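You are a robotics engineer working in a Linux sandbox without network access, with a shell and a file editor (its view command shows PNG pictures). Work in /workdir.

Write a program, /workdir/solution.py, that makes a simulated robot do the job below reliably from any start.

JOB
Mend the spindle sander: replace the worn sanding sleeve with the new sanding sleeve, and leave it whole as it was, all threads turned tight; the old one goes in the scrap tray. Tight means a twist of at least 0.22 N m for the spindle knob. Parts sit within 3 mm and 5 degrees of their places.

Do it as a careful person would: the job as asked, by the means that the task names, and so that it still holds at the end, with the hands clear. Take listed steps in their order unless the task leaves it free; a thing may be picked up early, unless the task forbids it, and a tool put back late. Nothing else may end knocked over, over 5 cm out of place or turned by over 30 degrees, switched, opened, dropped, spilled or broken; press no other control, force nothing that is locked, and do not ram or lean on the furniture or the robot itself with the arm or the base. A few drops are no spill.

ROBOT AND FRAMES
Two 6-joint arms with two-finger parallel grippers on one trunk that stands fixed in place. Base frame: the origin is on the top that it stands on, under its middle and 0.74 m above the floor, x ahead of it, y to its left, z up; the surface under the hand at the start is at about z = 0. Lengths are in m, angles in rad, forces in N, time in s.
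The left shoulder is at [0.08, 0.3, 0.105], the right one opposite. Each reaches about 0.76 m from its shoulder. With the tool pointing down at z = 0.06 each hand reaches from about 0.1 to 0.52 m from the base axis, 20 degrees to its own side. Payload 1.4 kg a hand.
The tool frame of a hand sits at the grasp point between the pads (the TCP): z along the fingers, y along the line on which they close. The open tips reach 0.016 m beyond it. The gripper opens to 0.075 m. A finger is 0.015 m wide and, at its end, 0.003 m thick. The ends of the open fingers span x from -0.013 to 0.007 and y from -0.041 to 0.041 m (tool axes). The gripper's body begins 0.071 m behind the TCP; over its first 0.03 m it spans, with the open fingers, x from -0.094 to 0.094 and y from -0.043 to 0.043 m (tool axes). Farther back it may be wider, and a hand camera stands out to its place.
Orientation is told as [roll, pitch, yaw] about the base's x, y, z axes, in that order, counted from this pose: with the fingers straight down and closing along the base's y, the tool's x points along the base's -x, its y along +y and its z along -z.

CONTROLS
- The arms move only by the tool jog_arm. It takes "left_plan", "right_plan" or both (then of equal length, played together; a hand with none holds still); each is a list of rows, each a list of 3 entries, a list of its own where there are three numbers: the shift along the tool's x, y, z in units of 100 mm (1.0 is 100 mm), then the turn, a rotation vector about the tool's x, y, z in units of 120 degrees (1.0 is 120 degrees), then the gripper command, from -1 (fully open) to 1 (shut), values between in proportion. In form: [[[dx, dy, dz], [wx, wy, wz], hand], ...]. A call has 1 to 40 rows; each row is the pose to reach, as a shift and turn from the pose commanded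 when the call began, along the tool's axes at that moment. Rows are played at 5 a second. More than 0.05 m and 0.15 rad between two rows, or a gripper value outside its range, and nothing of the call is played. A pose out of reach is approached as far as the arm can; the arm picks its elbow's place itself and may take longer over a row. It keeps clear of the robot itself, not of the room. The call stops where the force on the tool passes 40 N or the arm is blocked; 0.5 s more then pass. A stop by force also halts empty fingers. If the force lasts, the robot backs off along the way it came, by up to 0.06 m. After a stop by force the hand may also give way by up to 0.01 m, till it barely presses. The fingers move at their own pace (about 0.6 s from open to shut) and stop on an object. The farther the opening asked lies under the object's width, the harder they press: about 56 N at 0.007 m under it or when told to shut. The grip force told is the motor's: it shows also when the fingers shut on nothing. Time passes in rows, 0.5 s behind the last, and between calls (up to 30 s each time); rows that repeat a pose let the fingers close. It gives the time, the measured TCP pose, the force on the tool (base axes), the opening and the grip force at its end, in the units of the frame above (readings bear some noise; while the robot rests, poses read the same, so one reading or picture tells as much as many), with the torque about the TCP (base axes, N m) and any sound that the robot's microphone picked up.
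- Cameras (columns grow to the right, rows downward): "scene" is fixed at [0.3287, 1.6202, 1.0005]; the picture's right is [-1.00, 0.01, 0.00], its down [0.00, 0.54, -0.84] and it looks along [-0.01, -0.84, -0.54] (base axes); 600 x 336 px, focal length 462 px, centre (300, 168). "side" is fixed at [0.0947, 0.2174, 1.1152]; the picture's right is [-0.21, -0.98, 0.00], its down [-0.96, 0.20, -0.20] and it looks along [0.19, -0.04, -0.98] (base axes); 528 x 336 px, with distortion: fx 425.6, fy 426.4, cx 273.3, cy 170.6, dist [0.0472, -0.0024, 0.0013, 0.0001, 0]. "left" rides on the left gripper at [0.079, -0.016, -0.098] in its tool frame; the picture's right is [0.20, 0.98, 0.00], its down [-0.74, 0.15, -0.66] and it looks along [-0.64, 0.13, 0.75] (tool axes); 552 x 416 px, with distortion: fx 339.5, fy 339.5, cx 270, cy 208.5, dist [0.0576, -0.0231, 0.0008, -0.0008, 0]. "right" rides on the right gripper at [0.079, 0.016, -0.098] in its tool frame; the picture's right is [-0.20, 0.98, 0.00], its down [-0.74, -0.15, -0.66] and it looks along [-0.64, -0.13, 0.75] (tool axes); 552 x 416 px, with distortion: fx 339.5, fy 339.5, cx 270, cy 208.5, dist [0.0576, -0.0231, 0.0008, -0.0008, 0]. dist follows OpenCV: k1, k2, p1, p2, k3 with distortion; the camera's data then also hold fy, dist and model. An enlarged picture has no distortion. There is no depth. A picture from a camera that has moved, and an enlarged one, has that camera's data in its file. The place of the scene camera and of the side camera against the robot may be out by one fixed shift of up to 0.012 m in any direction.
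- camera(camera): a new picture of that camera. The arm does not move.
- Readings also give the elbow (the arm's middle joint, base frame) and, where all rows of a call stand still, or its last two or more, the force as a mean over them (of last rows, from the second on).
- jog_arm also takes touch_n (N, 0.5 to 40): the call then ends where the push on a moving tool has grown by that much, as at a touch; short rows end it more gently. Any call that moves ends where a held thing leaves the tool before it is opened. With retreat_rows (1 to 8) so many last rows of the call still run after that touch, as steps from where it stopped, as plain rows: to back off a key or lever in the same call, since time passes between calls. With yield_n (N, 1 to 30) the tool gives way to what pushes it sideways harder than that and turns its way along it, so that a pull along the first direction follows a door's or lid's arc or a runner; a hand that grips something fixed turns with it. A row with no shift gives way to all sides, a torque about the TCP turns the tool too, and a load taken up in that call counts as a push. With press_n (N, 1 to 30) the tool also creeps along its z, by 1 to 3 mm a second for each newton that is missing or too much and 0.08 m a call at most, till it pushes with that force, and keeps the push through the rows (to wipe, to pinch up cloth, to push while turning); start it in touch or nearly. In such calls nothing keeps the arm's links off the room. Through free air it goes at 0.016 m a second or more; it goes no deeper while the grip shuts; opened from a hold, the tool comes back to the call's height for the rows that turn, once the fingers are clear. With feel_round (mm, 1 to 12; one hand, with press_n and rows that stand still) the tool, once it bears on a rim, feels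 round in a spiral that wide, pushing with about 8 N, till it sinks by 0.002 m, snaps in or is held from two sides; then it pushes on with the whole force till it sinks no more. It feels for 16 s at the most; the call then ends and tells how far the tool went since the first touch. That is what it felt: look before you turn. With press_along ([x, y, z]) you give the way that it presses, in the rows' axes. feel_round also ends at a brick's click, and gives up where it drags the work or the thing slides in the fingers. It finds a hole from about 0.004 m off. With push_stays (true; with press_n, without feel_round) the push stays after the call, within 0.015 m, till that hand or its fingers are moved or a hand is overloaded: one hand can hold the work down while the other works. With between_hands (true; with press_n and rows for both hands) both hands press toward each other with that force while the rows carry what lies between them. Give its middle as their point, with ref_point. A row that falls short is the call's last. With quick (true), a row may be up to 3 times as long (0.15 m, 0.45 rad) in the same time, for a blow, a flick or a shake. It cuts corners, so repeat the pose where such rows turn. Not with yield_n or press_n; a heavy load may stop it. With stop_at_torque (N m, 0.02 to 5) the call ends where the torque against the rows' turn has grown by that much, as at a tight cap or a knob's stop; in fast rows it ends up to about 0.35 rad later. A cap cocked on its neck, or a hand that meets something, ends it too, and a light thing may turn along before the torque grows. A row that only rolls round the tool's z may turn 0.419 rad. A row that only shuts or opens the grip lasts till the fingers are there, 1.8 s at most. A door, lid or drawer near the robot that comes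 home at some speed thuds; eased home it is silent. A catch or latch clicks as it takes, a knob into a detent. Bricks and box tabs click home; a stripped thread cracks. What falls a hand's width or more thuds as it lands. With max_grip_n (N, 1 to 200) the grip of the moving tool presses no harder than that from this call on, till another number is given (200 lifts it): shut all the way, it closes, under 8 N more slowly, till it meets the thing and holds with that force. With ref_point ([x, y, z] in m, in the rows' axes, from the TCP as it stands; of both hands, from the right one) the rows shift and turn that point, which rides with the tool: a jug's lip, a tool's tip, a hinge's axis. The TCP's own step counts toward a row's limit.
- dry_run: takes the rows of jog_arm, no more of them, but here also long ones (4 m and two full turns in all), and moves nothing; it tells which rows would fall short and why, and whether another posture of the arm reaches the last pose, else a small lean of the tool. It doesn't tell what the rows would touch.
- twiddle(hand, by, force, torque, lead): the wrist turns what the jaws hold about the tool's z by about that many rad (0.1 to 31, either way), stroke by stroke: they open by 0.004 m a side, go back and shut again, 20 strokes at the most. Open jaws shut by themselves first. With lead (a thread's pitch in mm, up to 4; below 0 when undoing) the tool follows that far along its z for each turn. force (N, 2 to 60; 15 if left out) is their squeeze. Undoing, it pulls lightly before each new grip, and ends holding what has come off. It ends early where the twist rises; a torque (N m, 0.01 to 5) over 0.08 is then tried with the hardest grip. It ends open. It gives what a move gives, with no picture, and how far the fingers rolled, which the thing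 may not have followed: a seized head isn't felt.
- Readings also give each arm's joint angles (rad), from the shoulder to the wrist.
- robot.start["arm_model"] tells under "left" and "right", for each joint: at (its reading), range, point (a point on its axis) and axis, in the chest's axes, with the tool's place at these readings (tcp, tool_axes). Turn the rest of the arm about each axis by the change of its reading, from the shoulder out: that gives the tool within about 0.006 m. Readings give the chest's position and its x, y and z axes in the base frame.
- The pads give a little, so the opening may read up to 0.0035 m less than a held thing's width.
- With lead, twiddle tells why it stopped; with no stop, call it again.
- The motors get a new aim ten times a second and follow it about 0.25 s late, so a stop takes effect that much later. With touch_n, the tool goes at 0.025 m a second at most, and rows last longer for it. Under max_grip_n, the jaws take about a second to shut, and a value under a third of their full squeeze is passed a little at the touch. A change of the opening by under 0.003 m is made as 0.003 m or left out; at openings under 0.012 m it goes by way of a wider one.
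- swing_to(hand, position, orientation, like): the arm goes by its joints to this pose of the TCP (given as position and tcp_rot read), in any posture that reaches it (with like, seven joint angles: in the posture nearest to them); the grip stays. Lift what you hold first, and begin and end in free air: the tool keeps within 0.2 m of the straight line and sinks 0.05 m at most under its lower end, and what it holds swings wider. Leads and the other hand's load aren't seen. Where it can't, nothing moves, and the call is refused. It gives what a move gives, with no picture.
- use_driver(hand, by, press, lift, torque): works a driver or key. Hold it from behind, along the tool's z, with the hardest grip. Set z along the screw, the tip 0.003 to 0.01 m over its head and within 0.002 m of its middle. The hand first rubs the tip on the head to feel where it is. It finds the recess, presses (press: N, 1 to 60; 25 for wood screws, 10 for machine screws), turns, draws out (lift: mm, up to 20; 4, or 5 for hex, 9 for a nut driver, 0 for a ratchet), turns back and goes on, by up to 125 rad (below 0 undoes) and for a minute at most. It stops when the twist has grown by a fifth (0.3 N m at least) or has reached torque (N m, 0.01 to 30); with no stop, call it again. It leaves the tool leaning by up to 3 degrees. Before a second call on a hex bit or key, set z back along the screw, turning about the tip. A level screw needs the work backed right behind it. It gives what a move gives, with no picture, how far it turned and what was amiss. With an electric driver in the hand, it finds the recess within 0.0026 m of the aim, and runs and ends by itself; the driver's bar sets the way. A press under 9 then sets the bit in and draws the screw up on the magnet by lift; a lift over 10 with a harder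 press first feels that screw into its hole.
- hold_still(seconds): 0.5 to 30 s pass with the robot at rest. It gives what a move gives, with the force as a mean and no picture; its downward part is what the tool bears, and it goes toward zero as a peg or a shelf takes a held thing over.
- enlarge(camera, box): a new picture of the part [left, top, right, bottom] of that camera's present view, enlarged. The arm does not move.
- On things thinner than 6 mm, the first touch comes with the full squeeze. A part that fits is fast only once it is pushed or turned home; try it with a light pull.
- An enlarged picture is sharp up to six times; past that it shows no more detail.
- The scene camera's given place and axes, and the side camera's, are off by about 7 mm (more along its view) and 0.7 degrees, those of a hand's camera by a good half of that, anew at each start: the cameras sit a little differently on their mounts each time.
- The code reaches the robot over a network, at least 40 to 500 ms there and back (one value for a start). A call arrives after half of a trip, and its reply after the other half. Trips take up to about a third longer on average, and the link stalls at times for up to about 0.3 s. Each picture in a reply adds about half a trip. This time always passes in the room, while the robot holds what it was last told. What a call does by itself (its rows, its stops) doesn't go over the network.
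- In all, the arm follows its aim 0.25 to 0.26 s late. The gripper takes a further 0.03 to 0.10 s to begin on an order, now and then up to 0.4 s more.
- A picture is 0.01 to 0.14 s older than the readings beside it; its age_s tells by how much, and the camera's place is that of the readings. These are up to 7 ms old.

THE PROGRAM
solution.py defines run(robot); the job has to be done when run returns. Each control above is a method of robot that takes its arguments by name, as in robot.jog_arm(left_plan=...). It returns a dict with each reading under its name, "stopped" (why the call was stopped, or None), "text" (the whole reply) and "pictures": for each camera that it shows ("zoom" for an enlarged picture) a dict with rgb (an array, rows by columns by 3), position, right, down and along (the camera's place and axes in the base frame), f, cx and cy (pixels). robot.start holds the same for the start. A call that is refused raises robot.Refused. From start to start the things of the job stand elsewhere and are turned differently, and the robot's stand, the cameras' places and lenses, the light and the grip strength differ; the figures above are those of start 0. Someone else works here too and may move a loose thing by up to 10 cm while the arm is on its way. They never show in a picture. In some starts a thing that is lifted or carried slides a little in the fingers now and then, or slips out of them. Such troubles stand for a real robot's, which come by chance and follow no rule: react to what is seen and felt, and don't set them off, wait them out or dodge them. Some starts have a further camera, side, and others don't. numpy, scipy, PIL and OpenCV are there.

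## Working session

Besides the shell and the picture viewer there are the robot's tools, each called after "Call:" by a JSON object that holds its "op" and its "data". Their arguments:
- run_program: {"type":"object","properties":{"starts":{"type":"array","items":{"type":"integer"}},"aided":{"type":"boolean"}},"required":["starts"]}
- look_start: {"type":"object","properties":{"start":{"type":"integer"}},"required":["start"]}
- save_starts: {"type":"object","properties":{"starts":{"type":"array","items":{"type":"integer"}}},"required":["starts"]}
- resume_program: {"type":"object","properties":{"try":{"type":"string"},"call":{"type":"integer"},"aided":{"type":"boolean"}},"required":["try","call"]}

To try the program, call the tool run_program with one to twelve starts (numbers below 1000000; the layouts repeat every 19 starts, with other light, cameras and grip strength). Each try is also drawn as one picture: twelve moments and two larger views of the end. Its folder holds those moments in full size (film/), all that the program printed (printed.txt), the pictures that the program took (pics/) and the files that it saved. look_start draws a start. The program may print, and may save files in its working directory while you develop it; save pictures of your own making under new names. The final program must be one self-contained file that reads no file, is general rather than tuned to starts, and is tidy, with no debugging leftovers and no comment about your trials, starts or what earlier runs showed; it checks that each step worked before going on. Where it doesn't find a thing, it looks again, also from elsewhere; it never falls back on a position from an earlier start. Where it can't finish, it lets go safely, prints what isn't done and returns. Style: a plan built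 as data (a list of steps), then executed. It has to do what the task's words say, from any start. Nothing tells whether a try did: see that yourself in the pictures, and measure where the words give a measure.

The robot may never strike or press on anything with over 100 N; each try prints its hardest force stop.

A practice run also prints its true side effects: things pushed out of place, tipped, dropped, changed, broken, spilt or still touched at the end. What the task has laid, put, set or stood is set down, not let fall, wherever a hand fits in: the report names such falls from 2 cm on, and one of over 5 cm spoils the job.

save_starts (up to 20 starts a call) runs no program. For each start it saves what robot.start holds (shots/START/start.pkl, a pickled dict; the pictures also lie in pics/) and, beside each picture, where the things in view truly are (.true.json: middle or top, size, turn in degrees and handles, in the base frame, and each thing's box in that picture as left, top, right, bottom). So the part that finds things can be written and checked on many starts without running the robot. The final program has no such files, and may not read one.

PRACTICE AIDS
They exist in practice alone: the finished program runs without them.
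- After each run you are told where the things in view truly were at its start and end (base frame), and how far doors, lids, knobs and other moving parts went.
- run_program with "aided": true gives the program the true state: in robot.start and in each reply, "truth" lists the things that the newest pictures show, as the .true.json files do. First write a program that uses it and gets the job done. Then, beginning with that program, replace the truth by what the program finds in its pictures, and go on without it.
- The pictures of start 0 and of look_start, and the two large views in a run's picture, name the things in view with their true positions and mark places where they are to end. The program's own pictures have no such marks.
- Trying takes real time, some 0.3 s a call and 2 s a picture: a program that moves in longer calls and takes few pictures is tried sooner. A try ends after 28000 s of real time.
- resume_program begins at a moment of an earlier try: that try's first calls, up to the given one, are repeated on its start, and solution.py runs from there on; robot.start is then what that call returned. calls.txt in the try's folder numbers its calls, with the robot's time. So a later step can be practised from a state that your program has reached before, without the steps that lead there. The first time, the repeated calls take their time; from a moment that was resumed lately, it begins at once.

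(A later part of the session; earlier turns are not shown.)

```bash
cd /workdir; cat src/p1_geometry.py src/p4_arm.py src/p6_plan.py
```

```text
"""Mend the spindle sander: swap the worn sanding sleeve for the new one.

The fixed cameras give the rough layout. The sander's plate, seen by the hand cameras, is the
reference for all fine work, and it is also the place where parts are parked and handed over.
"""
import copy
from collections import namedtuple
from itertools import islice, product

import cv2
import numpy as np
from numpy import pi
from numpy.linalg import norm
from scipy.optimize import lsq_linear
from scipy.spatial.transform import Rotation

# ------------------------------------------------------------------------------ geometry

X, Y, Z = np.eye(3)
FLAT = X + Y
DOWN = np.diag([-1.0, 1.0, -1.0])


def turn(vector):
    return Rotation.from_rotvec(vector).as_matrix()


def turn_of(matrix):
    return Rotation.from_matrix(matrix).as_rotvec()


def squared_up(matrix):
    u, _, v = np.linalg.svd(matrix)
    return u @ v


def unit(vectors):
    return vectors / (norm(vectors, axis=-1, keepdims=True) + 1e-12)


def dot(a, b):
    return np.sum(a * b, axis=-1)


def wrap(angle, period=2 * pi):
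    return (angle + period / 2) % period - period / 2


def bearing(vector):
    return np.arctan2(vector[1], vector[0])


def heading(angle):
    return np.array([np.cos(angle), np.sin(angle), 0])


def apart(a, b):
    """Distance as seen from above."""
    return norm((a - b) * FLAT, axis=-1)


def tool_axes(yaw, tilt=0.0):
    """Fingers down, turned by yaw, with their tips swung forward by tilt."""
    return turn(yaw * Z) @ turn(-tilt * Y) @ DOWN


def grid(halves, step):
    """Points that fill a box round the origin."""
    spans = [np.arange(-(half // step), half // step + 1) * step for half in halves]
    return np.stack(np.meshgrid(*spans), -1).reshape(-1, 3)


class Pose:
    def __init__(self, p=(0, 0, 0), R=np.eye(3)):
        self.p, self.R = np.array(p, float), R

    def __matmul__(self, other):
        return Pose(self.place(other.p), self.R @ other.R)

    def __add__(self, shift):
        return Pose(self.p + shift, self.R)

    def inverse(self):
        return Pose(-self.p @ self.R, self.R.T)

    def place(self, points):
        return points @ self.R.T + self.p

    def turned(self, vector, pivot):
        R = turn(vector)
        return Pose(pivot + R @ (self.p - pivot), R @ self.R)

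    def nudged(self, change, pivot=None):
        return self.turned(change[3:], self.p if pivot is None else pivot) + change[:3]

    def change_to(self, other):
        return np.r_[other.p - self.p, turn_of(other.R @ self.R.T)]

    def angle_to(self, other):
        return norm(self.change_to(other)[3:])

    def at_height(self, z):
        return Pose(self.p * FLAT + z * Z, self.R)

    def upright(self):
        return Pose(self.p, turn(bearing(self.R[:, 0]) * Z))


def swept(pose, angle, step=pi / 12):
    """The pose turned about the z axis, in small steps up to that angle."""
    return [Pose(R=turn(yaw * Z)) @ pose for yaw in np.arange(0, angle - 0.01, step)]


def robust_fit(misses, x, spread, noise, outlier=1):
    """A few Gauss-Newton steps that keep x near its spread and ignore misses of many times the noise."""
    for _ in range(3):
        r = misses(x)
        J = np.stack([(misses(x + 1e-4 * step) - r) / 1e-4 for step in np.diag(spread)], 1)
        weight = 1 / (1 + (r / noise / outlier) ** 2) ** 2 / noise ** 2
        normal = J.T @ (J * weight[:, None]) + np.eye(len(x))
        x = x - spread * np.linalg.solve(normal, J.T @ (weight * r) + x / spread)
    return x


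# ------------------------------------------------------------------------------ arms

OPEN = 0.075
TIPS_CLEAR, LOAD_CLEAR = 0.104, 0.086       # heights for travelling over the spindle
CONTACT = 0.0045                            # a hand that stays this far above its aim bears on something

# In the tool frame: the outline of an open finger, the corners of the palm and of the camera, and the body's front.
FINGER = np.array([[-94, 64, -57], [-48.23, 39.6, -34.19], [-16.41, 37.47, 0.91], [-3.84, 37.45, 14.83],
                   [6.32, 37.47, 14.87], [7.12, 40.04, 15.31], [7.16, 44.91, -12.22], [7.16, 63.65, -56.97]]) / 1000
PALM = np.array(list(product((-0.04, 0.004), (-0.09, 0, 0.09), [-0.06])))
CAMERA = np.array(list(product((0.07, 0.1), (-0.03, 0.03), (-0.088, -0.11))))
BODY = grid((0.094, 0.043, 0), 0.0134) - 0.071 * Z


class Trouble(Exception):
    """Something went otherwise than planned."""


def fingers(opening):
    finger = FINGER + (opening - OPEN) / 2 * Y
    return finger, finger * [1, -1, 1]


def finger_edges(eye):
    return joined([line_edges(a, b, side * unit(np.cross(b - a, a - eye)), count, -LIGHT)
                   for side, corners in zip((1, -1), fingers(OPEN))
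                   for a, b, count in zip(corners[1:], corners[2:], (10, 10, 5, 2, 12, 10))])


def hand_points(opening):
    """Points on the gripper's body and camera, and round the inner and outer faces of the fingers."""
    inner = np.linspace(FINGER[:-1], FINGER[1:], 4).reshape(-1, 3)
    outer = inner * (X + Z) + np.interp(inner[:, 2:], FINGER[:4:-1, 2], FINGER[:4:-1, 1]) * Y
    finger = np.r_[inner, outer] + (opening - OPEN) / 2 * Y
    return np.r_[BODY, CAMERA, finger, finger * [1, -1, 1]]


def lifted(pose, part=None, hold=None):
    """The tool's pose, raised till the hand, and a part that it holds so, pass over everything."""
    lowest = pose.place(hand_points(OPEN))[:, 2].min()
    if part is None:
        return pose + max(TIPS_CLEAR - lowest, 0) * Z
    return pose + max(LOAD_CLEAR - min(lowest, part.span(pose @ hold)[0]), 0) * Z


def drawn_back(pose):
    """The tool's pose, so far back along the fingers that the hand camera sees what they would grip."""
    return pose @ Pose(-min(0.07, (lifted(pose).p - pose.p)[2]) * Z)


class Arm:
    """One arm, commanded in true poses: what the readings miss is learnt from the hand camera."""
    JOINTS = [0, 1, 3, 4, 5, 6]
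    # The errors are six joint offsets, a shift of the foot and the sag of four joints.
    USUAL = np.r_[np.zeros(9), 0.035, 0, 0.07, 0.04]
    SPREAD = np.r_[0.05, np.full(5, 0.035), 0.02, 0.02, 0.01, 0.04, 0.03, 0.06, 0.04]

    def __init__(self, robot, name):
        self.robot, self.name = robot, name
        model, chest = robot.start["arm_model"][name], np.array(robot.start["chest position"])
        self.zero, self.limits, points, axes = (np.array(model[key])[self.JOINTS]
                                                for key in ("at", "range", "point", "axis"))
        self.points, self.axes = points + chest, unit(axes)
        self.tool = Pose(model["tcp"] + chest, squared_up(np.transpose(model["tool_axes"])))
        self.errors, self.trim, self.sightings = np.zeros(13), np.zeros(6), []
        self.grip, self.load = -1.0, None
        self.hold = self.first_hold = Pose()        # the load's pose in the tool frame, now and as it was taken
        self.note(robot.start)
        self.aim = self.joints
        view = View(robot.start["pictures"][name])
        seen = view.snap(finger_edges, self.read(self.joints), [0.004] * 3 + [0.005] * 3,
                         (30, 20, 12, 6, 3), view.pose.p)
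        self.mount = seen.pose.inverse() @ view.pose

    # Kinematics

    def chain(self, joints):
        """The tool's pose as the robot reckons it, with the joints' axes and a point on each."""
        link, axes, points = Pose(), [], []
        for axis, point, R in zip(self.axes, self.points, turn(self.axes * (joints - self.zero)[:, None])):
            axes.append(link.R @ axis)
            points.append(link.place(point))
            link = link @ Pose(point - R @ point, R)
        return link @ self.tool, np.array(axes), np.array(points)

    def read(self, joints):
        return self.chain(joints)[0]

    def modelled(self, joints, errors):
        tool, axes, points = self.chain(joints)
        errors = errors + self.USUAL
        levers = dot(axes, np.cross(Z, tool.place(-0.12 * Z) - points))
        return self.read(joints + errors[:6] + levers * np.r_[0, errors[9:], 0]) + errors[6:9]

    def true(self, joints):
        return self.modelled(joints, self.errors).nudged(self.trim)

    def solve(self, pose, joints, forward=None, margin=0.04):
        """From a guess, the joint angles that come nearest to a pose, above all to its position."""
        low, high = self.limits.T + [[margin], [-margin]]
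        joints, weights = np.clip(joints, low, high), np.repeat([1, 0.03], 3)
        for _ in range(15):
            tool, axes, points = self.chain(joints)
            J = np.c_[np.cross(axes, tool.p - points), axes] * weights
            miss = (forward or self.true)(joints).change_to(pose) * weights
            step = lsq_linear(J.T, miss, np.clip([low - joints, high - joints], -0.4, 0.4), "bvls").x
            joints = joints + step
            if norm(step) < 2e-4:
                break
        return joints

    def posture(self, pose):
        swing, roll = bearing(pose.p - self.foot) * self.axes[0, 2], self.roll(pose) * self.axes[-1, 2]
        return self.solve(pose, np.array([swing, 0.3, 1.6, 1.2, pi / 2, roll]))

    def meets(self, joints, pose, lean=0.15):
        miss = self.true(joints).change_to(pose)
        return norm(miss[:3]) < 0.003 and norm(miss[3:]) < lean

    def reaches(self, *poses):
        """Whether it can go through these poses, the last one exactly, with room to spare round its own body."""
        stops = [self.aim]
        for pose in poses:
            stops.append(self.posture(pose))
            if not self.meets(stops[-1], pose, 0.01 if pose is poses[-1] else 0.06):
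                return False
        stops += [np.clip(stops[-1] + [0, 0, 0.02, -0.02, 0, roll], *self.limits.T * 0.98) for roll in (-0.14, 0.14)]
        path = np.concatenate([np.linspace(a, b, 7)[1:] for a, b in zip(stops, stops[1:])])
        return "fall short" not in self.robot.dry_run(**self.rows(path))["text"]

    def roll(self, pose):
        """How far the hand is turned from facing away from the arm's foot."""
        return wrap(bearing(np.cross(pose.R[:, 1], Z)) - bearing(pose.p - self.foot))

    def facing(self, point, roll=0.0, tilt=0.0):
        return Pose(point, tool_axes(bearing(point - self.foot) + roll, tilt))

    @property
    def foot(self):
        return (self.points[0] + self.errors[6:9]) * FLAT

    @property
    def pose(self):
        return self.true(self.joints)

    @property
    def aimed(self):
        return self.true(self.aim)

    # Sensing

    def note(self, reply):
        angles, position, rotation, self.opening = (
            reply[f"{self.name}_{key}"] for key in ("joint angles", "position", "tcp_rot", "gripper_width"))
        pose = Pose(position, Rotation.from_euler("xyz", rotation).as_matrix() @ DOWN)
        self.joints = self.solve(pose, np.array(angles)[self.JOINTS], self.read, -0.1)

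    def view(self):
        view = View(self.robot.camera(camera=self.name)["pictures"][self.name]).seen_from(self.pose @ self.mount)
        for outline in (*fingers(self.opening), PALM):
            view.blank(self.pose.place(outline))
        return view

    def twist(self):
        """The torque about the upright that the hand bears at rest."""
        return self.robot.hold_still(seconds=0.5)[f"{self.name}_torque"][2]

    def learn(self, pose):
        """Takes in where the tool has been seen to be."""
        def misses(errors):
            return np.concatenate([self.modelled(joints, errors).change_to(seen) / np.repeat([0.002, 0.008], 3)
                                   for joints, seen in self.sightings])

        if all(norm(self.joints - joints) > 0.15 for joints, _ in self.sightings):
            self.sightings.append((self.joints, pose))
            self.errors = robust_fit(misses, self.errors, self.SPREAD, 1, 30 if len(self.sightings) < 4 else 3)
        self.trim = self.modelled(self.joints, self.errors).change_to(pose)

    # Moving

    def rows(self, path):
        steps = (self.read(self.aim).inverse() @ self.read(joints) for joints in path)
        return {f"{self.name}_plan": [[list(step.p * 10), list(turn_of(step.R) / (2 * pi / 3)), self.grip]
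                                      for step in steps]}

    def play(self, path, **options):
        """Goes through these joint angles; tells whether a limit among the options ended that."""
        for first in range(0, len(path), 40):
            part = path[first:first + 40]
            reply = self.robot.jog_arm(**self.rows(part), **options)
            self.note(reply)
            stop, short = reply["stopped"], "out of reach" in reply["text"]
            self.aim = self.joints if stop or short else part[-1]
            if self.load and (self.opening < self.load.width / 3 or "left the tool" in str(stop)):
                self.load.pose, self.load.fallen = (self.pose @ self.hold).at_height(0), True
                name, self.load, self.hold = self.load.name, None, Pose()
                raise Trouble(f"the {name} slipped out of the fingers")
            if short or stop and "stop_at_torque" not in options:
                raise Trouble(stop or f"the {self.name} arm falls short")
            if stop:
                return True
        return False

    def follow(self, poses, **options):
        path = [self.aim]
        for pose in poses:
            path.append(self.solve(pose, path[-1]))
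            if not self.meets(path[-1], pose):
                raise Trouble(f"the {self.name} arm does not reach")
        return self.play(path[1:], **options)

    def move(self, pose, step=0.02):
        """In a straight line."""
        start = self.aimed
        change = start.change_to(pose)
        count = int(max(norm(change[:3]) / step, norm(change[3:]) / 0.13)) + 1
        self.follow([start.nudged(change * (i + 1) / count) for i in range(count)])

    def spin(self, angle, centre, rise=0.0, **options):
        """About the upright through a centre."""
        start, count = self.aimed, int(abs(angle) / 0.13) + 1
        return self.follow([start.turned(share * angle * Z, centre) + share * rise * Z
                            for share in np.arange(1, count + 1) / count], **options)

    def aloft(self, pose):
        return lifted(pose, self.load, self.hold)

    def rise(self):
        top = self.aloft(self.aimed)
        if top.p[2] > self.aimed.p[2] + 0.004:
            self.move(top, 0.012)

    def travel(self, pose):
        """Rises and goes by the joints to hover over a pose."""
        self.rise()
        start, end = self.aim, self.posture(self.aloft(pose))
        poses = [self.true(joints) for joints in np.linspace(start, end, 11)]
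        changes = np.array([a.change_to(b) for a, b in zip(poses, poses[1:])])
        count = int(10 * max(norm(changes[:, :3], axis=1).max() / 0.025, norm(changes[:, 3:], axis=1).max() / 0.12))
        path = np.linspace(start, end, count + 2)[1:]
        self.play([self.solve(self.aloft(self.true(joints)), joints) for joints in path])

    def miss(self, pose):
        """How far the held part's foot, or else the TCP, is from where it would be in that pose."""
        return (pose @ self.hold).p - (self.pose @ self.hold).p

    def settle(self, pose, tolerance=0.0006):
        """Goes to a pose nearby and makes up for the joints' softness and friction."""
        self.move(pose)
        for _ in range(5):
            if norm(self.miss(pose)) < tolerance:
                break
            self.move(self.aimed + 0.8 * self.miss(pose))

    def lower(self, pose, step=0.008):
        """Goes down to a pose or till something bears the hand; gives the height still left."""
        slack = (self.pose.p - self.aimed.p)[2].clip(0, 0.001)
        for _ in range(40):
            miss = self.miss(pose)
            if miss[2] > -0.0008 or (self.pose.p - self.aimed.p)[2] - slack > CONTACT:
                break
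            self.move(self.aimed + np.maximum(miss, [-1, -1, -step]) * [0.6, 0.6, 1], 0.004)
        return -self.miss(pose)[2]

    def ease(self, press=0.001):
        """Bears only lightly on what is under it."""
        self.move(self.aimed.at_height(self.pose.p[2] - press))

    def open(self, opening=OPEN):
        self.load, self.hold, self.grip = None, Pose(), 1 - 2 * min(opening, OPEN) / OPEN
        if abs(self.opening - opening) > 0.003:
            self.play([self.aim] * 3)

    def close_on(self, part):
        self.grip = 1.0
        self.play([self.aim] * 3, max_grip_n=part.force)
        if abs(self.opening - part.width) > 0.004:
            self.open(self.opening + 0.02)
            raise Trouble(f"the fingers missed the {part.name}")
        hold = self.pose.inverse() @ part.pose
        self.load = part
        self.hold = self.first_hold = hold + -part.middle(hold) * Y


# ------------------------------------------------------------------------------ the plan

ATTEMPTS = (0, 0, -0.8, 0.8, 0, -0.4, 0.4, 0)      # the roll of the wrist in each attempt at a step


def steps(job):
    """Each step is its name, its action and the things that it acts on."""
    return [
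        ("find the sander", job.locate, job.sander),
        ("calibrate the hands on its plate", job.calibrate),
        ("find the scrap tray", job.locate, job.tray),
        ("find the new sleeve", job.locate, job.new),
        ("unscrew the knob", job.unscrew, job.knob),
        ("lay the knob aside", job.lay_aside, job.knob),
        ("lay the washer aside", job.lay_aside, job.washer),
        ("put the worn sleeve in the scrap tray", job.scrap, job.worn, job.tray),
        ("put the new sleeve on the drum", job.mount, job.new),
        ("put the washer back", job.mount, job.washer),
        ("put the knob back", job.mount, job.knob),
        ("tighten the knob", job.tighten, job.knob),
        ("take the hands away", job.park),
    ]


def succeeds(job, name, action, *things):
    for attempt, roll in enumerate(ATTEMPTS):
        job.roll = roll
        try:
            if attempt:
                job.recover(things)
            action(*things)
            return True
        except (Trouble, job.robot.Refused) as trouble:
            print(f"{name}: {trouble}")
    return False


def run(robot):
    job = Job(robot)
    plan = steps(job)
    while plan and succeeds(job, *plan[0]):
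        print("Done:", plan.pop(0)[0])
    if plan:
        succeeds(job, "let go", job.recover, [])
        print("Not done:", "; ".join(step[0] for step in plan))
```

```bash
cd /workdir; sed -n 36,190p src/p5_job.py
```

```text
        return sorted(self.arms, key=lambda arm: apart(arm.foot, place))

    def on_spindle(self, place):
        return self.sander.pose is not None and apart(place, self.spindle) < 0.01

    def within(self, thing, half, places):
        if thing.pose is None:
            return np.zeros(len(places), bool)
        return np.all(abs(thing.pose.inverse().place(places)[:, :2]) < half, axis=1)

    def in_tray(self, part):
        return self.within(self.tray, TRAY_HALF, part.middle(part.pose)[None])[0]

    def level(self, places):
        """The height of what would bear a part at these places."""
        return np.select([self.within(self.sander, PLATE_HALF, places), self.within(self.tray, TRAY_HALF, places)],
                         [PLATE_TOP, TRAY_FLOOR])

    def heights(self, places, around):
        """How high things stand at these places, apart from those at the point gripped."""
        rim = (self.within(self.tray, np.add(TRAY_HALF, 0.005), places)
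               & ~self.within(self.tray, np.add(TRAY_HALF, -0.009), places))
        plate = self.within(self.sander, np.add(PLATE_HALF, 0.005), places)
        heights = np.select([rim, plate], [TRAY_RIM, PLATE_TOP], self.level(places))
        posts = [(self.spindle, 0.019, DRUM_TOP), (self.spindle, 0.004, ROD_TOP)]
        posts += [(part.middle(part.pose), part.radius, part.span(part.pose)[1]) for part in self.parts if part.pose]
        for middle, radius, top in posts:
            if apart(middle, around) > 0.01:
                heights = np.maximum(heights, (top + 0.006) * (apart(places, middle) < radius + 0.006))
        return heights

    def free_spots(self, part, arm):
        """Spots on the plate that no other part is on, the handiest for that arm first, and blocked ones last."""
        def cost(spot):
            return abs(apart(spot, arm.foot) - HANDY) + sum(apart(spot, at) < 0.02 for at in self.blocked)

        others = [other.middle(other.pose) for other in self.parts if other is not part and other.pose]
        spots = [spot for spot in self.sander.pose.place(SPOTS) if all(apart(spot, at) > 0.055 for at in others)]
        return [Pose(spot) for spot in sorted(spots, key=cost)]

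    def tray_spots(self):
        spots = np.array([(0, 0, 0), *product((-0.035, 0.035), (-0.02, 0.02), [0])])
        return [Pose(spot).at_height(TRAY_FLOOR) for spot in self.tray.pose.place(spots)]

    # Looking

    def look(self, arm):
        """A picture from the hand; where it shows the plate, that corrects the arm's pose."""
        view = arm.view()
        if arm.sightings:
            close = len(arm.sightings) > 2
            spread = [0.002] * 3 + [0.007] * 3 if close else [0.008] * 3 + [0.03] * 3
            fit = view.snap(plate_edges, self.sander.pose, spread, (13, 9, 6, 4, 3)[close:], arm.pose.p)
            if fit.count >= 80:
                arm.learn(self.sander.pose @ fit.pose.inverse() @ arm.pose)
        return view.seen_from(arm.pose @ arm.mount)

    def sight_gap(self, eye, places):
        """How near to the spindle's axis the lines of sight to these places pass."""
        shares = [np.maximum(z - places[..., 2:], 0) / (eye - places)[..., 2:] for z in np.linspace(0, ROD_TOP, 16)]
        return apart(places + np.array(shares) * (eye - places), self.spindle).min(0)

    def search(self, thing, view, middle, half):
        def possible(places):
            """Neither hidden by the spindle, nor under the arms or beyond their reach."""
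            reach = np.min([apart(places, arm.foot) for arm in self.arms], axis=0)
            return (self.sight_gap(view.pose.p, places) > 0.015) & (0.075 < reach) & (reach < 0.6)

        for other in self.parts:
            if other is not thing and other.pose and not self.on_spindle(other.pose.p):
                view.blank(other.pose.place(other.body.points))
        if thing in self.parts:
            return thing.search(view, middle, half, self.level, possible)
        return thing.search(view, middle, half)

    def fit_on_spindle(self, part, view):
        low = min(part.seat, Knob.tight)
        spread = [0.001, 0.001, (part.mouth - low) / 2 + 0.002, 0.005, 0.005, 3.4 / part.grips_round]
        return part.tinted(view, part.fit(view, Pose(self.spindle + (low + part.mouth) / 2 * Z), spread))

    def sees(self, thing, view, place, half=0.16):
        """Whether the thing shows near a place. If so, its pose is noted."""
        fits = []
        if thing.pose and apart(thing.pose.p, place) < 0.02:
            fits.append(thing.refine(view, thing.pose))
        if thing in self.parts and apart(place, self.spindle) < half:
            fits.append(self.fit_on_spindle(thing, view))
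        if best_fit(fits).share < 0.7 and (half > 0.01 or not self.on_spindle(place)):
            fits.append(self.search(thing, view, place, half))
        fit = best_fit(fits)
        if fit.share >= thing.enough:
            thing.pose = fit.pose
        return fit.share >= thing.enough

    def viewpoints(self, arm, thing, place):
        """Poses from which the hand camera sees a thing ahead of the fingers, each from a new side, the best first."""
        def side(pose):
            return unit((pose @ arm.mount).p - place)

        def cost(pose):
            x, y, z = (pose @ arm.mount).inverse().place(place)
            return norm([x / 2, y + 0.42 * z - 0.8 * thing.radius]) / max(z, 0.01) + z - 0.4 * abs(side(pose) @ face)

        face = thing.pose.R[:, 2] * FLAT if thing is self.washer else np.zeros(3)
        toward, taken = bearing(place - arm.foot), [side(arm.pose)]
        poses = [arm.facing(arm.foot + distance * heading(toward + aside) + LOOK_HEIGHT * Z, roll, tilt)
                 for distance, aside, roll, tilt in product((0.15, 0.2, 0.25, 0.3), (0, 0.35, -0.35),
                                                            (0, 0.7, -0.7, 1.4, -1.4), (0, 0.25, 0.5))]
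        for pose in sorted(poses, key=cost)[:60]:
            if norm(side(pose) - taken, axis=1).min() > 0.3 and pose.p[0] > 0.1 and arm.reaches(pose):
                taken.append(side(pose))
                yield pose

    def hints(self, thing):
        """Who is to look where, how often: where it was, where the fixed cameras see it, and then all over."""
        if thing.pose:
            yield from zip(self.arms_from(thing.pose.p), [thing.pose.p] * 2, (6, 3))
        self.park()
        views = [View(self.robot.camera(camera=name)["pictures"][name])
                 for name in self.robot.start["pictures"] if name not in ("left", "right")]
        for fit in sorted((self.search(thing, view, 0.3 * X, 0.7) for view in views), key=lambda fit: -fit.share):
            if fit.share > 0.2:
                yield self.arms_from(fit.pose.p)[0], fit.pose.p, 2
        for arm in self.arms:
            inward = -np.sign(arm.foot[1])
            for angle, distance in ((0.9, 0.3), (1, 0.14), (0.3, 0.36), (0, 0.16), (-0.4, 0.3), (-1, 0.2)):
                yield arm, arm.foot + distance * heading(inward * angle), 1

    def sights(self, arm, thing, place, half, looks):
        """Whether that hand sees the thing round a place in one of so many looks."""
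        self.park(but=arm)
        for pose in islice(self.viewpoints(arm, thing, place), looks):
            arm.travel(pose)
            if self.sees(thing, self.look(arm), place, half):
                return True
        return False

    def locate(self, thing):
        """Finds a thing with a hand camera, and makes sure of it from another side."""
        for arm, place, looks in self.hints(thing):
            if self.sights(arm, thing, place, 0.16, looks) and self.sights(arm, thing, thing.pose.p, 0.05, 3):
                return
        raise Trouble(f"the {thing.name} is nowhere to be seen")

    def meet_plate(self, arm):
        """A hand's first sight of the plate. That of the nearer hand fixes the frame for all the rest."""
        fit = self.search(self.sander, arm.view(), self.spindle, 0.12)
        if fit.count >= 80 and fit.share >= self.sander.enough:
            if not any(other.sightings for other in self.arms):
                self.sander.pose = fit.pose.upright().at_height(0)
            seen = min((fit.pose @ end for end in swept(Pose(), 2 * pi, pi)), key=self.sander.pose.angle_to)
            arm.learn(self.sander.pose @ seen.inverse() @ arm.pose)

    def calibrate(self):
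        """Lets each hand look at the plate from several sides."""
```

```bash
cd /workdir; cat dev/t_why2.py dev/t_plan.py; cat dev/harness.py; cat mk.sh; ls dev; ls runs/048_start101
```

```text
from D import *
from collections import Counter
CASES={2001:((0.2722,-0.1347),0,(286.2,-154.9,37.1),83.3,(0.306,-0.235)),2003:((0.274,-0.036),0,(259,-21,33),90,(0.306,-0.137)),
       2006:((0.2724,0.1612),0,(250.3,162.3,35.3),85.3,(0.24,0.062)),2007:((0.2872,-0.1968),pi/4,(303.6,-216.6,35.5),75.4,(0.336,-0.29))}
def setup(n):
    sp,yaw,at,tilt,kn=CASES[n]
    class Mock:
        Refused=RuntimeError; start=pickle.load(open(f'/workdir/runs/045_start{n}/log.pkl','rb'))[0][2]
        def dry_run(s,**k): return {'text':''}
    j=Job(Mock()); j.park=lambda but=None:None
    j.sander.pose=Pose([*sp,0],turn(yaw*Z)); j.tray.pose=Pose([0.4,sp[1]+0.35,0]); j.worn.pose=j.sander.pose.at_height(0.008); j.knob.pose=Pose([*kn,0.014])
    at=np.array(at)/1e3; b=bearing(at-j.spindle); j.washer.pose=Pose(at,turn(b*Z)@turn(np.radians(tilt)*Y))@Pose(-0.002*Z)
    return j
def why(j,arm,part,poses,grip,leeway=0):
    c=Counter(); best=None
    for pose in poses:
        tool,middle=pose@grip,part.middle(pose)
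        if tool.R[2,2]>-0.5 or abs(tool.R[2,1])>0.13: continue
        if abs(arm.roll(tool))>2.2: c['roll']+=1; continue
        back=drawn_back(tool)
        if not j.on_spindle(middle) and j.sight_gap((back@arm.mount).p,middle)<0.015: c['hid']+=1; continue
        hand=np.concatenate([at.place(hand_points(part.width+g)) for at in (tool,back) for g in (GAP,)])
        sunk=max(j.level(middle[None])[0]-part.span(pose)[0],0)
        d=j.heights(hand,middle)-0.005-(hand[:,2]+sunk+leeway)
        if d.max()>0:
            i=np.argmax(d); c['clash']+=1
            if best is None or d.max()<best[0]: best=(d.max(),tool.inverse().place(hand[i])*1e3,j.heights(hand,middle)[i])
            continue
        c['ok' if arm.reaches(lifted(back),back,lifted(tool,part,grip.inverse()),tool) else 'reach']+=1
    return dict(c),(f'{best[0]*1e3:.1f} at {best[1].round()} h {best[2]}' if best and 'ok' not in c else '')
if __name__=='__main__':
  for n in CASES:
    j=setup(n); part=j.washer; print('==',n)
    for arm in j.arms_from(j.spindle):
        print(' ',arm.name,'az',round(np.degrees(wrap(bearing(part.pose.p-j.spindle)-bearing(arm.foot-j.spindle)))))
        for hold in part.holds[4:]+eval(sys.argv[1]):
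            grip=part.grip(*hold); r=why(j,arm,part,part.alike(part.pose),grip)
            if r[0]: print('    ',np.round(hold,3),r)
            if 'ok' in r[0]:
                for rest in [Pose()]+part.lying([Pose()]):
                    ps=[(sp@rest).turned(y*Z,part.middle(sp@rest)) for sp in j.free_spots(part,arm) for y in np.arange(24)*pi/12]
                    print('          end',round(np.degrees(np.arccos(rest.R[2,2]))),why(j,arm,part,ps,grip,part.leeway))
from D import *
import time
class Mock:
    Refused=RuntimeError; start=start(1)
    def dry_run(s,**k): return {'text':''}
j=Job(Mock()); j.park=lambda but=None:None
j.sander.pose=Pose([0.27,-0.035,0],turn(0*Z)); j.tray.pose=Pose([0.4,0.26,0])
key,mode=sys.argv[1:3]; part=getattr(j,key)
for at in eval(sys.argv[3]):
    out=[]; t0=time.time()
    for yaw in np.arange(0,pi*(2 if key=='knob' and mode=='side' else 1 if key!='knob' else 0.5),pi/8):
        for p in j.parts: p.pose=None
        p0=np.array([*at,0.]); p0[2]=j.level(p0[None])[0]
        rest=part.lying([Pose()])[0] if mode=='side' else Pose(part.height*Z,DOWN)
        part.pose=Pose(p0,turn(yaw*Z))@rest
        log=[]
        def pick(arm,part,start,grip): log.append(f"{arm.name[0]}{np.degrees(np.arctan2(grip.R[0,2],-grip.R[2,2])):.0f}")
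        def put(arm,end): part.pose=end
        j.pick,j.put=pick,put
        try: j.fetch(part,[j.worker],[Pose(j.spindle+part.seat*Z)]); out.append('>'.join(log))
        except Trouble: out.append('>'.join(log)+'FAIL')
    print(at,' '.join(out),f'{time.time()-t0:.0f}s',flush=True)


# ---- dev harness
import pickle, time as _time, traceback, sys as _sys
np.set_printoptions(precision=4, suppress=True, linewidth=220)
import builtins as _b
_dbg = []
def dbg(*a):
    _dbg.append(' '.join(map(str, a)))
    if VERBOSE: _b.print(*a)
def print(*a, **k):
    _dbg.append(' '.join(map(str, a)))
    if VERBOSE or not (_dbg[-1].startswith(('Done', 'x: let fall')) or DROP and 'slipped' in _dbg[-1]): _b.print(*a)
    if STOP and _dbg[-1] == 'Done: ' + STOP: raise KeyError('stopped early')
class Logged:
    def __init__(s, robot, replay=None, upto=0, live=True):
        s.r = robot; s.live = live
        s.Refused = robot.Refused if robot else RuntimeError
        s.old = pickle.load(open(f'/workdir/runs/{replay}/log.pkl', 'rb')) if replay else None
        s.upto = upto
        s.start = s.old[0][2] if s.old else robot.start
        if NOSIDE: s.start = dict(s.start, pictures={k: v for k, v in s.start['pictures'].items() if k != 'side'})
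        s.log = [('start', {}, s.start)]; s.truth = {}; s.keep(s.start); s.fits = []
    def keep(s, r):
        s.fresh = {t['name']: t for t in r.get('truth', []) if 'centre' in t}
        s.truth.update(s.fresh)
    def __getattr__(s, n):
        def f(**k):
            i = len(s.log)
            if s.old and i <= s.upto:
                on, ok, r = s.old[i]
                assert on == n, (i, on, n)
            else:
                if not s.live: raise SystemExit
                r = getattr(s.r, n)(**k)
            s.log.append((n, k, r))
            if n == 'camera': s.keep(r)
            if r.get('stopped'): dbg('      STOP', i, r['stopped'])
            for l in r['text'].split('\n'):
                if 'sound' in l or 'heard' in l: print('      SOUND', i, l)
            return r
        return f
NAMES = {'new sleeve': 'new sanding sleeve', 'worn sleeve': 'worn sanding sleeve', 'washer': 'spindle washer', 'knob': 'spindle knob', 'scrap tray': 'scrap tray'}
def instrument(bot):
    def N(): return len(bot.log) - 1
    J = {}
    def after(cls, name, show):
        f = getattr(cls, name)
        def g(*a, **k):
            r = f(*a, **k)
            try: show(r, *a)
            except Exception as e: dbg('HOOK', name, repr(e))
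            return r
        setattr(cls, name, g)
    def before(cls, name, show):
        f = getattr(cls, name)
        def g(*a, **k):
            show(*a); return f(*a, **k)
        setattr(cls, name, g)
    def mm(v): return np.round(np.asarray(v) * 1e3, 1)
    def site():
        t = [t for t in bot.start.get('truth', []) if t['name'] in ('spindle knob', 'spindle washer', 'worn sanding sleeve')]
        if not t or J['job'].sander.pose is None: return None
        T = Pose(np.array(t[0]['centre']) * FLAT, turn(np.radians(t[0]['yaw'] + 90) * Z))
        return J['job'].sander.pose @ T.inverse()
    def err(thing, pose):
        t = bot.fresh.get(NAMES.get(thing.name)); W = site()
        if not t or not W or pose is None: return ''
        c = pose.place(getattr(thing, 'height', 0.04) / 2 * Z)
        return f"err {mm(c - W.place(np.array(t['centre'])))} yaw {t['yaw']} truetilt {t['tilt']} z {t['foot_top_z']}"
    def showfit(tag, thing, f, pose=None):
        pose = pose or f.pose
        if pose is not None: dbg(f'   [{N()}] {tag} {thing.name} share {f.share:.2f} n {f.count} at {mm(pose.p)} tilt {np.degrees(np.arccos(min(1, abs(pose.R[2, 2])))):.1f} {err(thing, pose)}')
        else: dbg(f'   [{N()}] {tag} {thing.name} nothing')
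    after(Job, '__init__', lambda r, j, *a: (J.update(job=j), setattr(bot, 'job', j)))
    def rec(r, thing, view, *a):
        bot.fits.append((N(), thing.name, view.pose.p, view.pose.R, r.pose.p, r.pose.R, r.share, r.count))
    after(Thing, 'tinted', rec)
    after(Part, 'fit', lambda r, th, view, *a: norm(view.pose.p) < 0.14 and rec(r, th, view))
    after(Job, 'search', lambda f, j, th, *a: showfit('search', th, f))
    after(Job, 'fit_on_spindle', lambda f, j, th, *a: showfit('spindle', th, f))
    def hold(r, j, arm):
        b = max([f for f in bot.fits if f[0] == N()], key=lambda f: f[6])
        showfit(f'hold {mm(arm.hold.p)}', arm.load, Fit(arm.pose @ arm.hold, b[7], b[6]))
    after(Job, 'measure_hold', hold)
    def learn(arm, pose):
        c = arm.pose.change_to(pose); dbg(f'   [{N()}] sight {arm.name} n {J.get("n")} {mm(c[:3])} {np.degrees(c[3:]).round(2)}')
    before(Arm, 'learn', learn)
    after(View, 'snap', lambda f, v, model, *a: J.update(n=f.count))
    after(Arm, 'lower', lambda r, a, *k: dbg(f'   [{N()}] lower left {r*1e3:.1f} lag {mm(a.pose.p - a.aimed.p)} miss {mm(a.miss(k[0]))}'))
    after(Arm, 'close_on', lambda r, a, p: dbg(f'   [{N()}] closed {a.name} on {p.name} {a.opening}'))
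    after(Arm, 'settle', lambda r, a, p, *k: dbg(f'   [{N()}] settled {mm(a.miss(p))}'))
    after(Job, 'stroke', lambda r, j, a, *k: dbg(f'   [{N()}] stroke roll {a.roll(a.pose):.2f} z {a.pose.p[2]:.4f} w {a.opening}'))
    after(Job, 'comes_off', lambda r, j, a: dbg(f'   [{N()}] comes off {r}'))
    after(Arm, 'twist', lambda r, a: dbg(f'   [{N()}] twist {r} roll {a.roll(a.pose):.2f} w {a.opening}'))
    def plan(r, j, part, *a):
        if r: arm, start, grip, end = r[:4]; dbg(f'   [{N()}] plan {part.name} {arm.name} grip {mm(grip.p)} tilt {np.degrees(np.arccos(-grip.R[2,2])):.0f} from {mm(start.p)} roll {arm.roll(start @ grip):.2f} to {mm(end.p)} roll {arm.roll(end @ grip):.2f}')
        else: dbg(f'   [{N()}] plan {part.name}: none')
    after(Job, 'plan', plan)
def inject(bot):
    seed = int(abs(bot.start['left_position'][0] * 1e4 + bot.start['right_position'][2] * 1e7)) + DROP.get('seed', 0)
    rng = np.random.default_rng(seed); other = DROP['others'][seed % len(DROP['others'])]
    todo = list(DROP['all']) + list(other); S = dict(left=None, carry=False); print('drops', todo)
    close_on, play = Arm.close_on, Arm.play
    def closed(arm, part):
        close_on(arm, part)
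        key = part.name[:3] + ('<' if bot.job.on_spindle(part.pose.p) else '>')
        S.update(key=key, left=int(rng.integers(1, 11 if part.name[0] in 'wk' and part.name[1] != 'o' else 14)) if key in todo else None)
    def played(arm, path, **o):
        if arm.load and S['carry'] and S['left'] is not None and bot.old is None or (arm.load and S['carry'] and S['left'] is not None and len(bot.log) > bot.upto):
            if len(path) < S['left']: S['left'] -= len(path)
            else:
                k = S['left']; S['left'] = None; todo.remove(S['key'])
                path = (list(path) + [path[-1]] * 6)[:k + 1]; path += [path[-1]] * 7
                rows = arm.rows(path); r = list(rows.values())[0]
                for row in r[k - 1:k + 3]: row[2] = 1 - 2 * min(arm.load.width + 0.016, OPEN) / OPEN
                bot.jog_arm(**rows); arm.aim = path[-1]; dbg('      DROP', S['key'], k); path = path[-1:] * 2
        return play(arm, path, **o)
    def carrying(f):
        def g(*a):
            was, S['carry'] = S['carry'], True
            try: return f(*a)
            finally: S['carry'] = was
        return g
    Arm.close_on, Arm.play, Arm.rise, Arm.travel = closed, played, carrying(Arm.rise), carrying(Arm.travel)
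def probe(bot):
    job = bot.job; arm = job.grip_knob(pi / 2); arm.ease(); out = []
    def yaw():
        bot.camera(camera=arm.name); return bot.fresh.get('spindle knob', {}).get('yaw')
    y0 = yaw()
    for i in range(12):
        arm.spin(-0.05, job.spindle); r = bot.hold_still(seconds=0.5)
        y = yaw(); out.append(f"{r[arm.name + '_torque'][2]:.2f}/{(y0 - y + 180) % 360 - 180:.0f}")
        if (y0 - y + 180) % 360 - 180 > 5: break
    print('probe', y0, ' '.join(out)); job.release(arm); job.park()
_steps = steps
def steps(job):
    plan = _steps(job)
    if not EXP: return plan
    bot = job.robot; rng = np.random.default_rng(int(abs(bot.start['left_position'][0] * 1e4 + bot.start['right_position'][2] * 1e7)) + EXP.get('seed', 0))
    part = getattr(job, EXP['part']); S = dict(dropped=False)
    def drop_and_mount(part):
        if not S['dropped']:
            arm, end = job.fetch(part, [job.worker], job.free_spots(part, job.worker))
            b = bearing(arm.foot - job.spindle) + rng.uniform(-1, 1) * EXP.get('span', 2.2); r = rng.uniform(*EXP['r'])
            at = (job.spindle + r * heading(b)) * FLAT + rng.uniform(0.09, 0.11) * Z
            arm.move(arm.aimed + (at - (arm.aimed @ arm.hold).p)); S.update(dropped=True, call=len(bot.log), t=bot.log[-1][2]['time'])
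            part.pose, part.fallen = (arm.pose @ arm.hold).at_height(0), True; arm.open(part.width + 0.016)
            S['head'] = f'EXP r {r*1e3:.0f} b {np.degrees(wrap(b)):.0f} call {S["call"]}'
            raise Trouble('let fall')
        if 'head' in S:
            t = bot.truth.get(NAMES[part.name]); c = (np.array(t['centre']) - [x for x in bot.start['truth'] if x['name'] in ('spindle knob', 'spindle washer', 'worn sanding sleeve')][0]['centre']) * 1e3
            print(S.pop('head'), f"-> ({c[0]:.0f},{c[1]:.0f}) z {t['centre'][2]*1e3:.0f} tilt {t['tilt']} found after {len(bot.log) - S['call']} calls")
        job.mount(part); S['dropped'] = False
    out = []
    for step in plan:
        out.append(step)
        if step[0] in EXP['after']: out += [('x', drop_and_mount, part)] * EXP['n']
        if step[0] == EXP['after'][-1]: break
    return out
_run = run
def run(robot):
    global ATTEMPTS
    if DROP: ATTEMPTS = ATTEMPTS[:DROP.get('attempts', 8)]
    if EXP: ATTEMPTS = ATTEMPTS[:EXP.get('attempts', 5)]
    bot = Logged(robot, REPLAY, UPTO, robot is not None); instrument(bot); DROP and inject(bot); t0 = _time.process_time()
    try:
        _run(bot)
        if PROBE and _dbg[-1].startswith('Done: take the hands'): probe(bot)
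    except Exception: print(''.join(traceback.format_exc().splitlines(True)[-7:]))
    finally:
        print('calls', len(bot.log), 'pictures', sum(e[0] == 'camera' for e in bot.log), 'cpu', round(_time.process_time() - t0))
        if robot is not None: open('debug.txt', 'w').write('\n'.join(_dbg) + '\n'); pickle.dump(bot.log, open('log.pkl', 'wb')); pickle.dump(bot.fits, open('fits.pkl', 'wb'))
    return bot
#!/bin/bash
# usage: mk.sh [final | REPLAY UPTO]
cd /workdir
if [ "$1" = final ]; then cat src/p*.py > solution.py; exit; fi
cat src/p*.py dev/harness.py > solution.py
if [ -n "$1" ]; then echo "REPLAY, UPTO = '$1', $2" >> solution.py; else echo "REPLAY, UPTO = None, 0" >> solution.py; fi
echo "NOSIDE, VERBOSE, PROBE = ${NOSIDE:-False}, ${VERBOSE:-False}, ${PROBE:-False}" >> solution.py
echo "DROP = ${DROP:-None}" >> solution.py
echo "STOP = \"${STOP}\"" >> solution.py
echo "EXP = ${EXP:-None}" >> solution.py
D.py
F.py
P.py
S.py
_all.py
a.txt
b.txt
ba.pkl
ba.py
ba2.pkl
ba2.py
ba3.pkl
ba3.py
cal.py
cmd.py_
cmdtrack.py
col.pkl
colstat.py
crop.py
data
db.py
drops.py
dump.py
dump_views.py
e1.py
e10.py
e11.py
e12.py
e2.py
e3.py
e4.py
e5.py
e6.py
e7.py
e8.py
e9.py
e_a.py
e_b.py
e_c.py
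e_d.py
e_e.py
e_f.py
e_g.py
e_h.py
ed.py
edge_views.pkl
final_036.py
final_041.py
fing.pkl
fing.py
fing2.py
fit_shape.py
harness.py
k.txt
kin.py
lay.py
lib0.py
lib1.py
lib2.py
lm.py
m_scene0.png
m_scene1.png
m_side0.png
m_side1.png
mont.py
off.py
ov.py
pics.py
pm.py
rd.py
rect.py
s.txt
src_v1
src_v2
src_v3
src_v4
src_v5
st.py
t.py
t2.txt
t_aim.py
t_b2.py
t_br.py
t_cnt.py
t_cnt2.py
t_col.py
t_det.py
t_edge.py
t_edge2.py
t_edge3.py
t_false.py
t_h2.py
t_hand.py
t_hit.py
t_hold.py
t_lean.py
t_moved.py
t_palm.py
t_plan.py
t_reach.py
t_sc.py
t_search.py
t_slip.py
t_spin.py
t_spin2.py
t_t2.py
t_t3.py
t_tint.py
t_tray.py
t_tray2.py
t_up.py
t_vp.py
t_vp2.py
t_vp3.py
t_why.py
t_why2.py
t_x.py
t_zoom.py
tints.pkl
up.txt
v.png
v1.png
v2.png
v3.png
v_knob.png
v_sleeve.png
v_washer.png
views.pkl
vis.py
w.txt
calls.txt
debug.txt
film
film.png
fits.pkl
log.pkl
pics
printed.txt
solution.py
```

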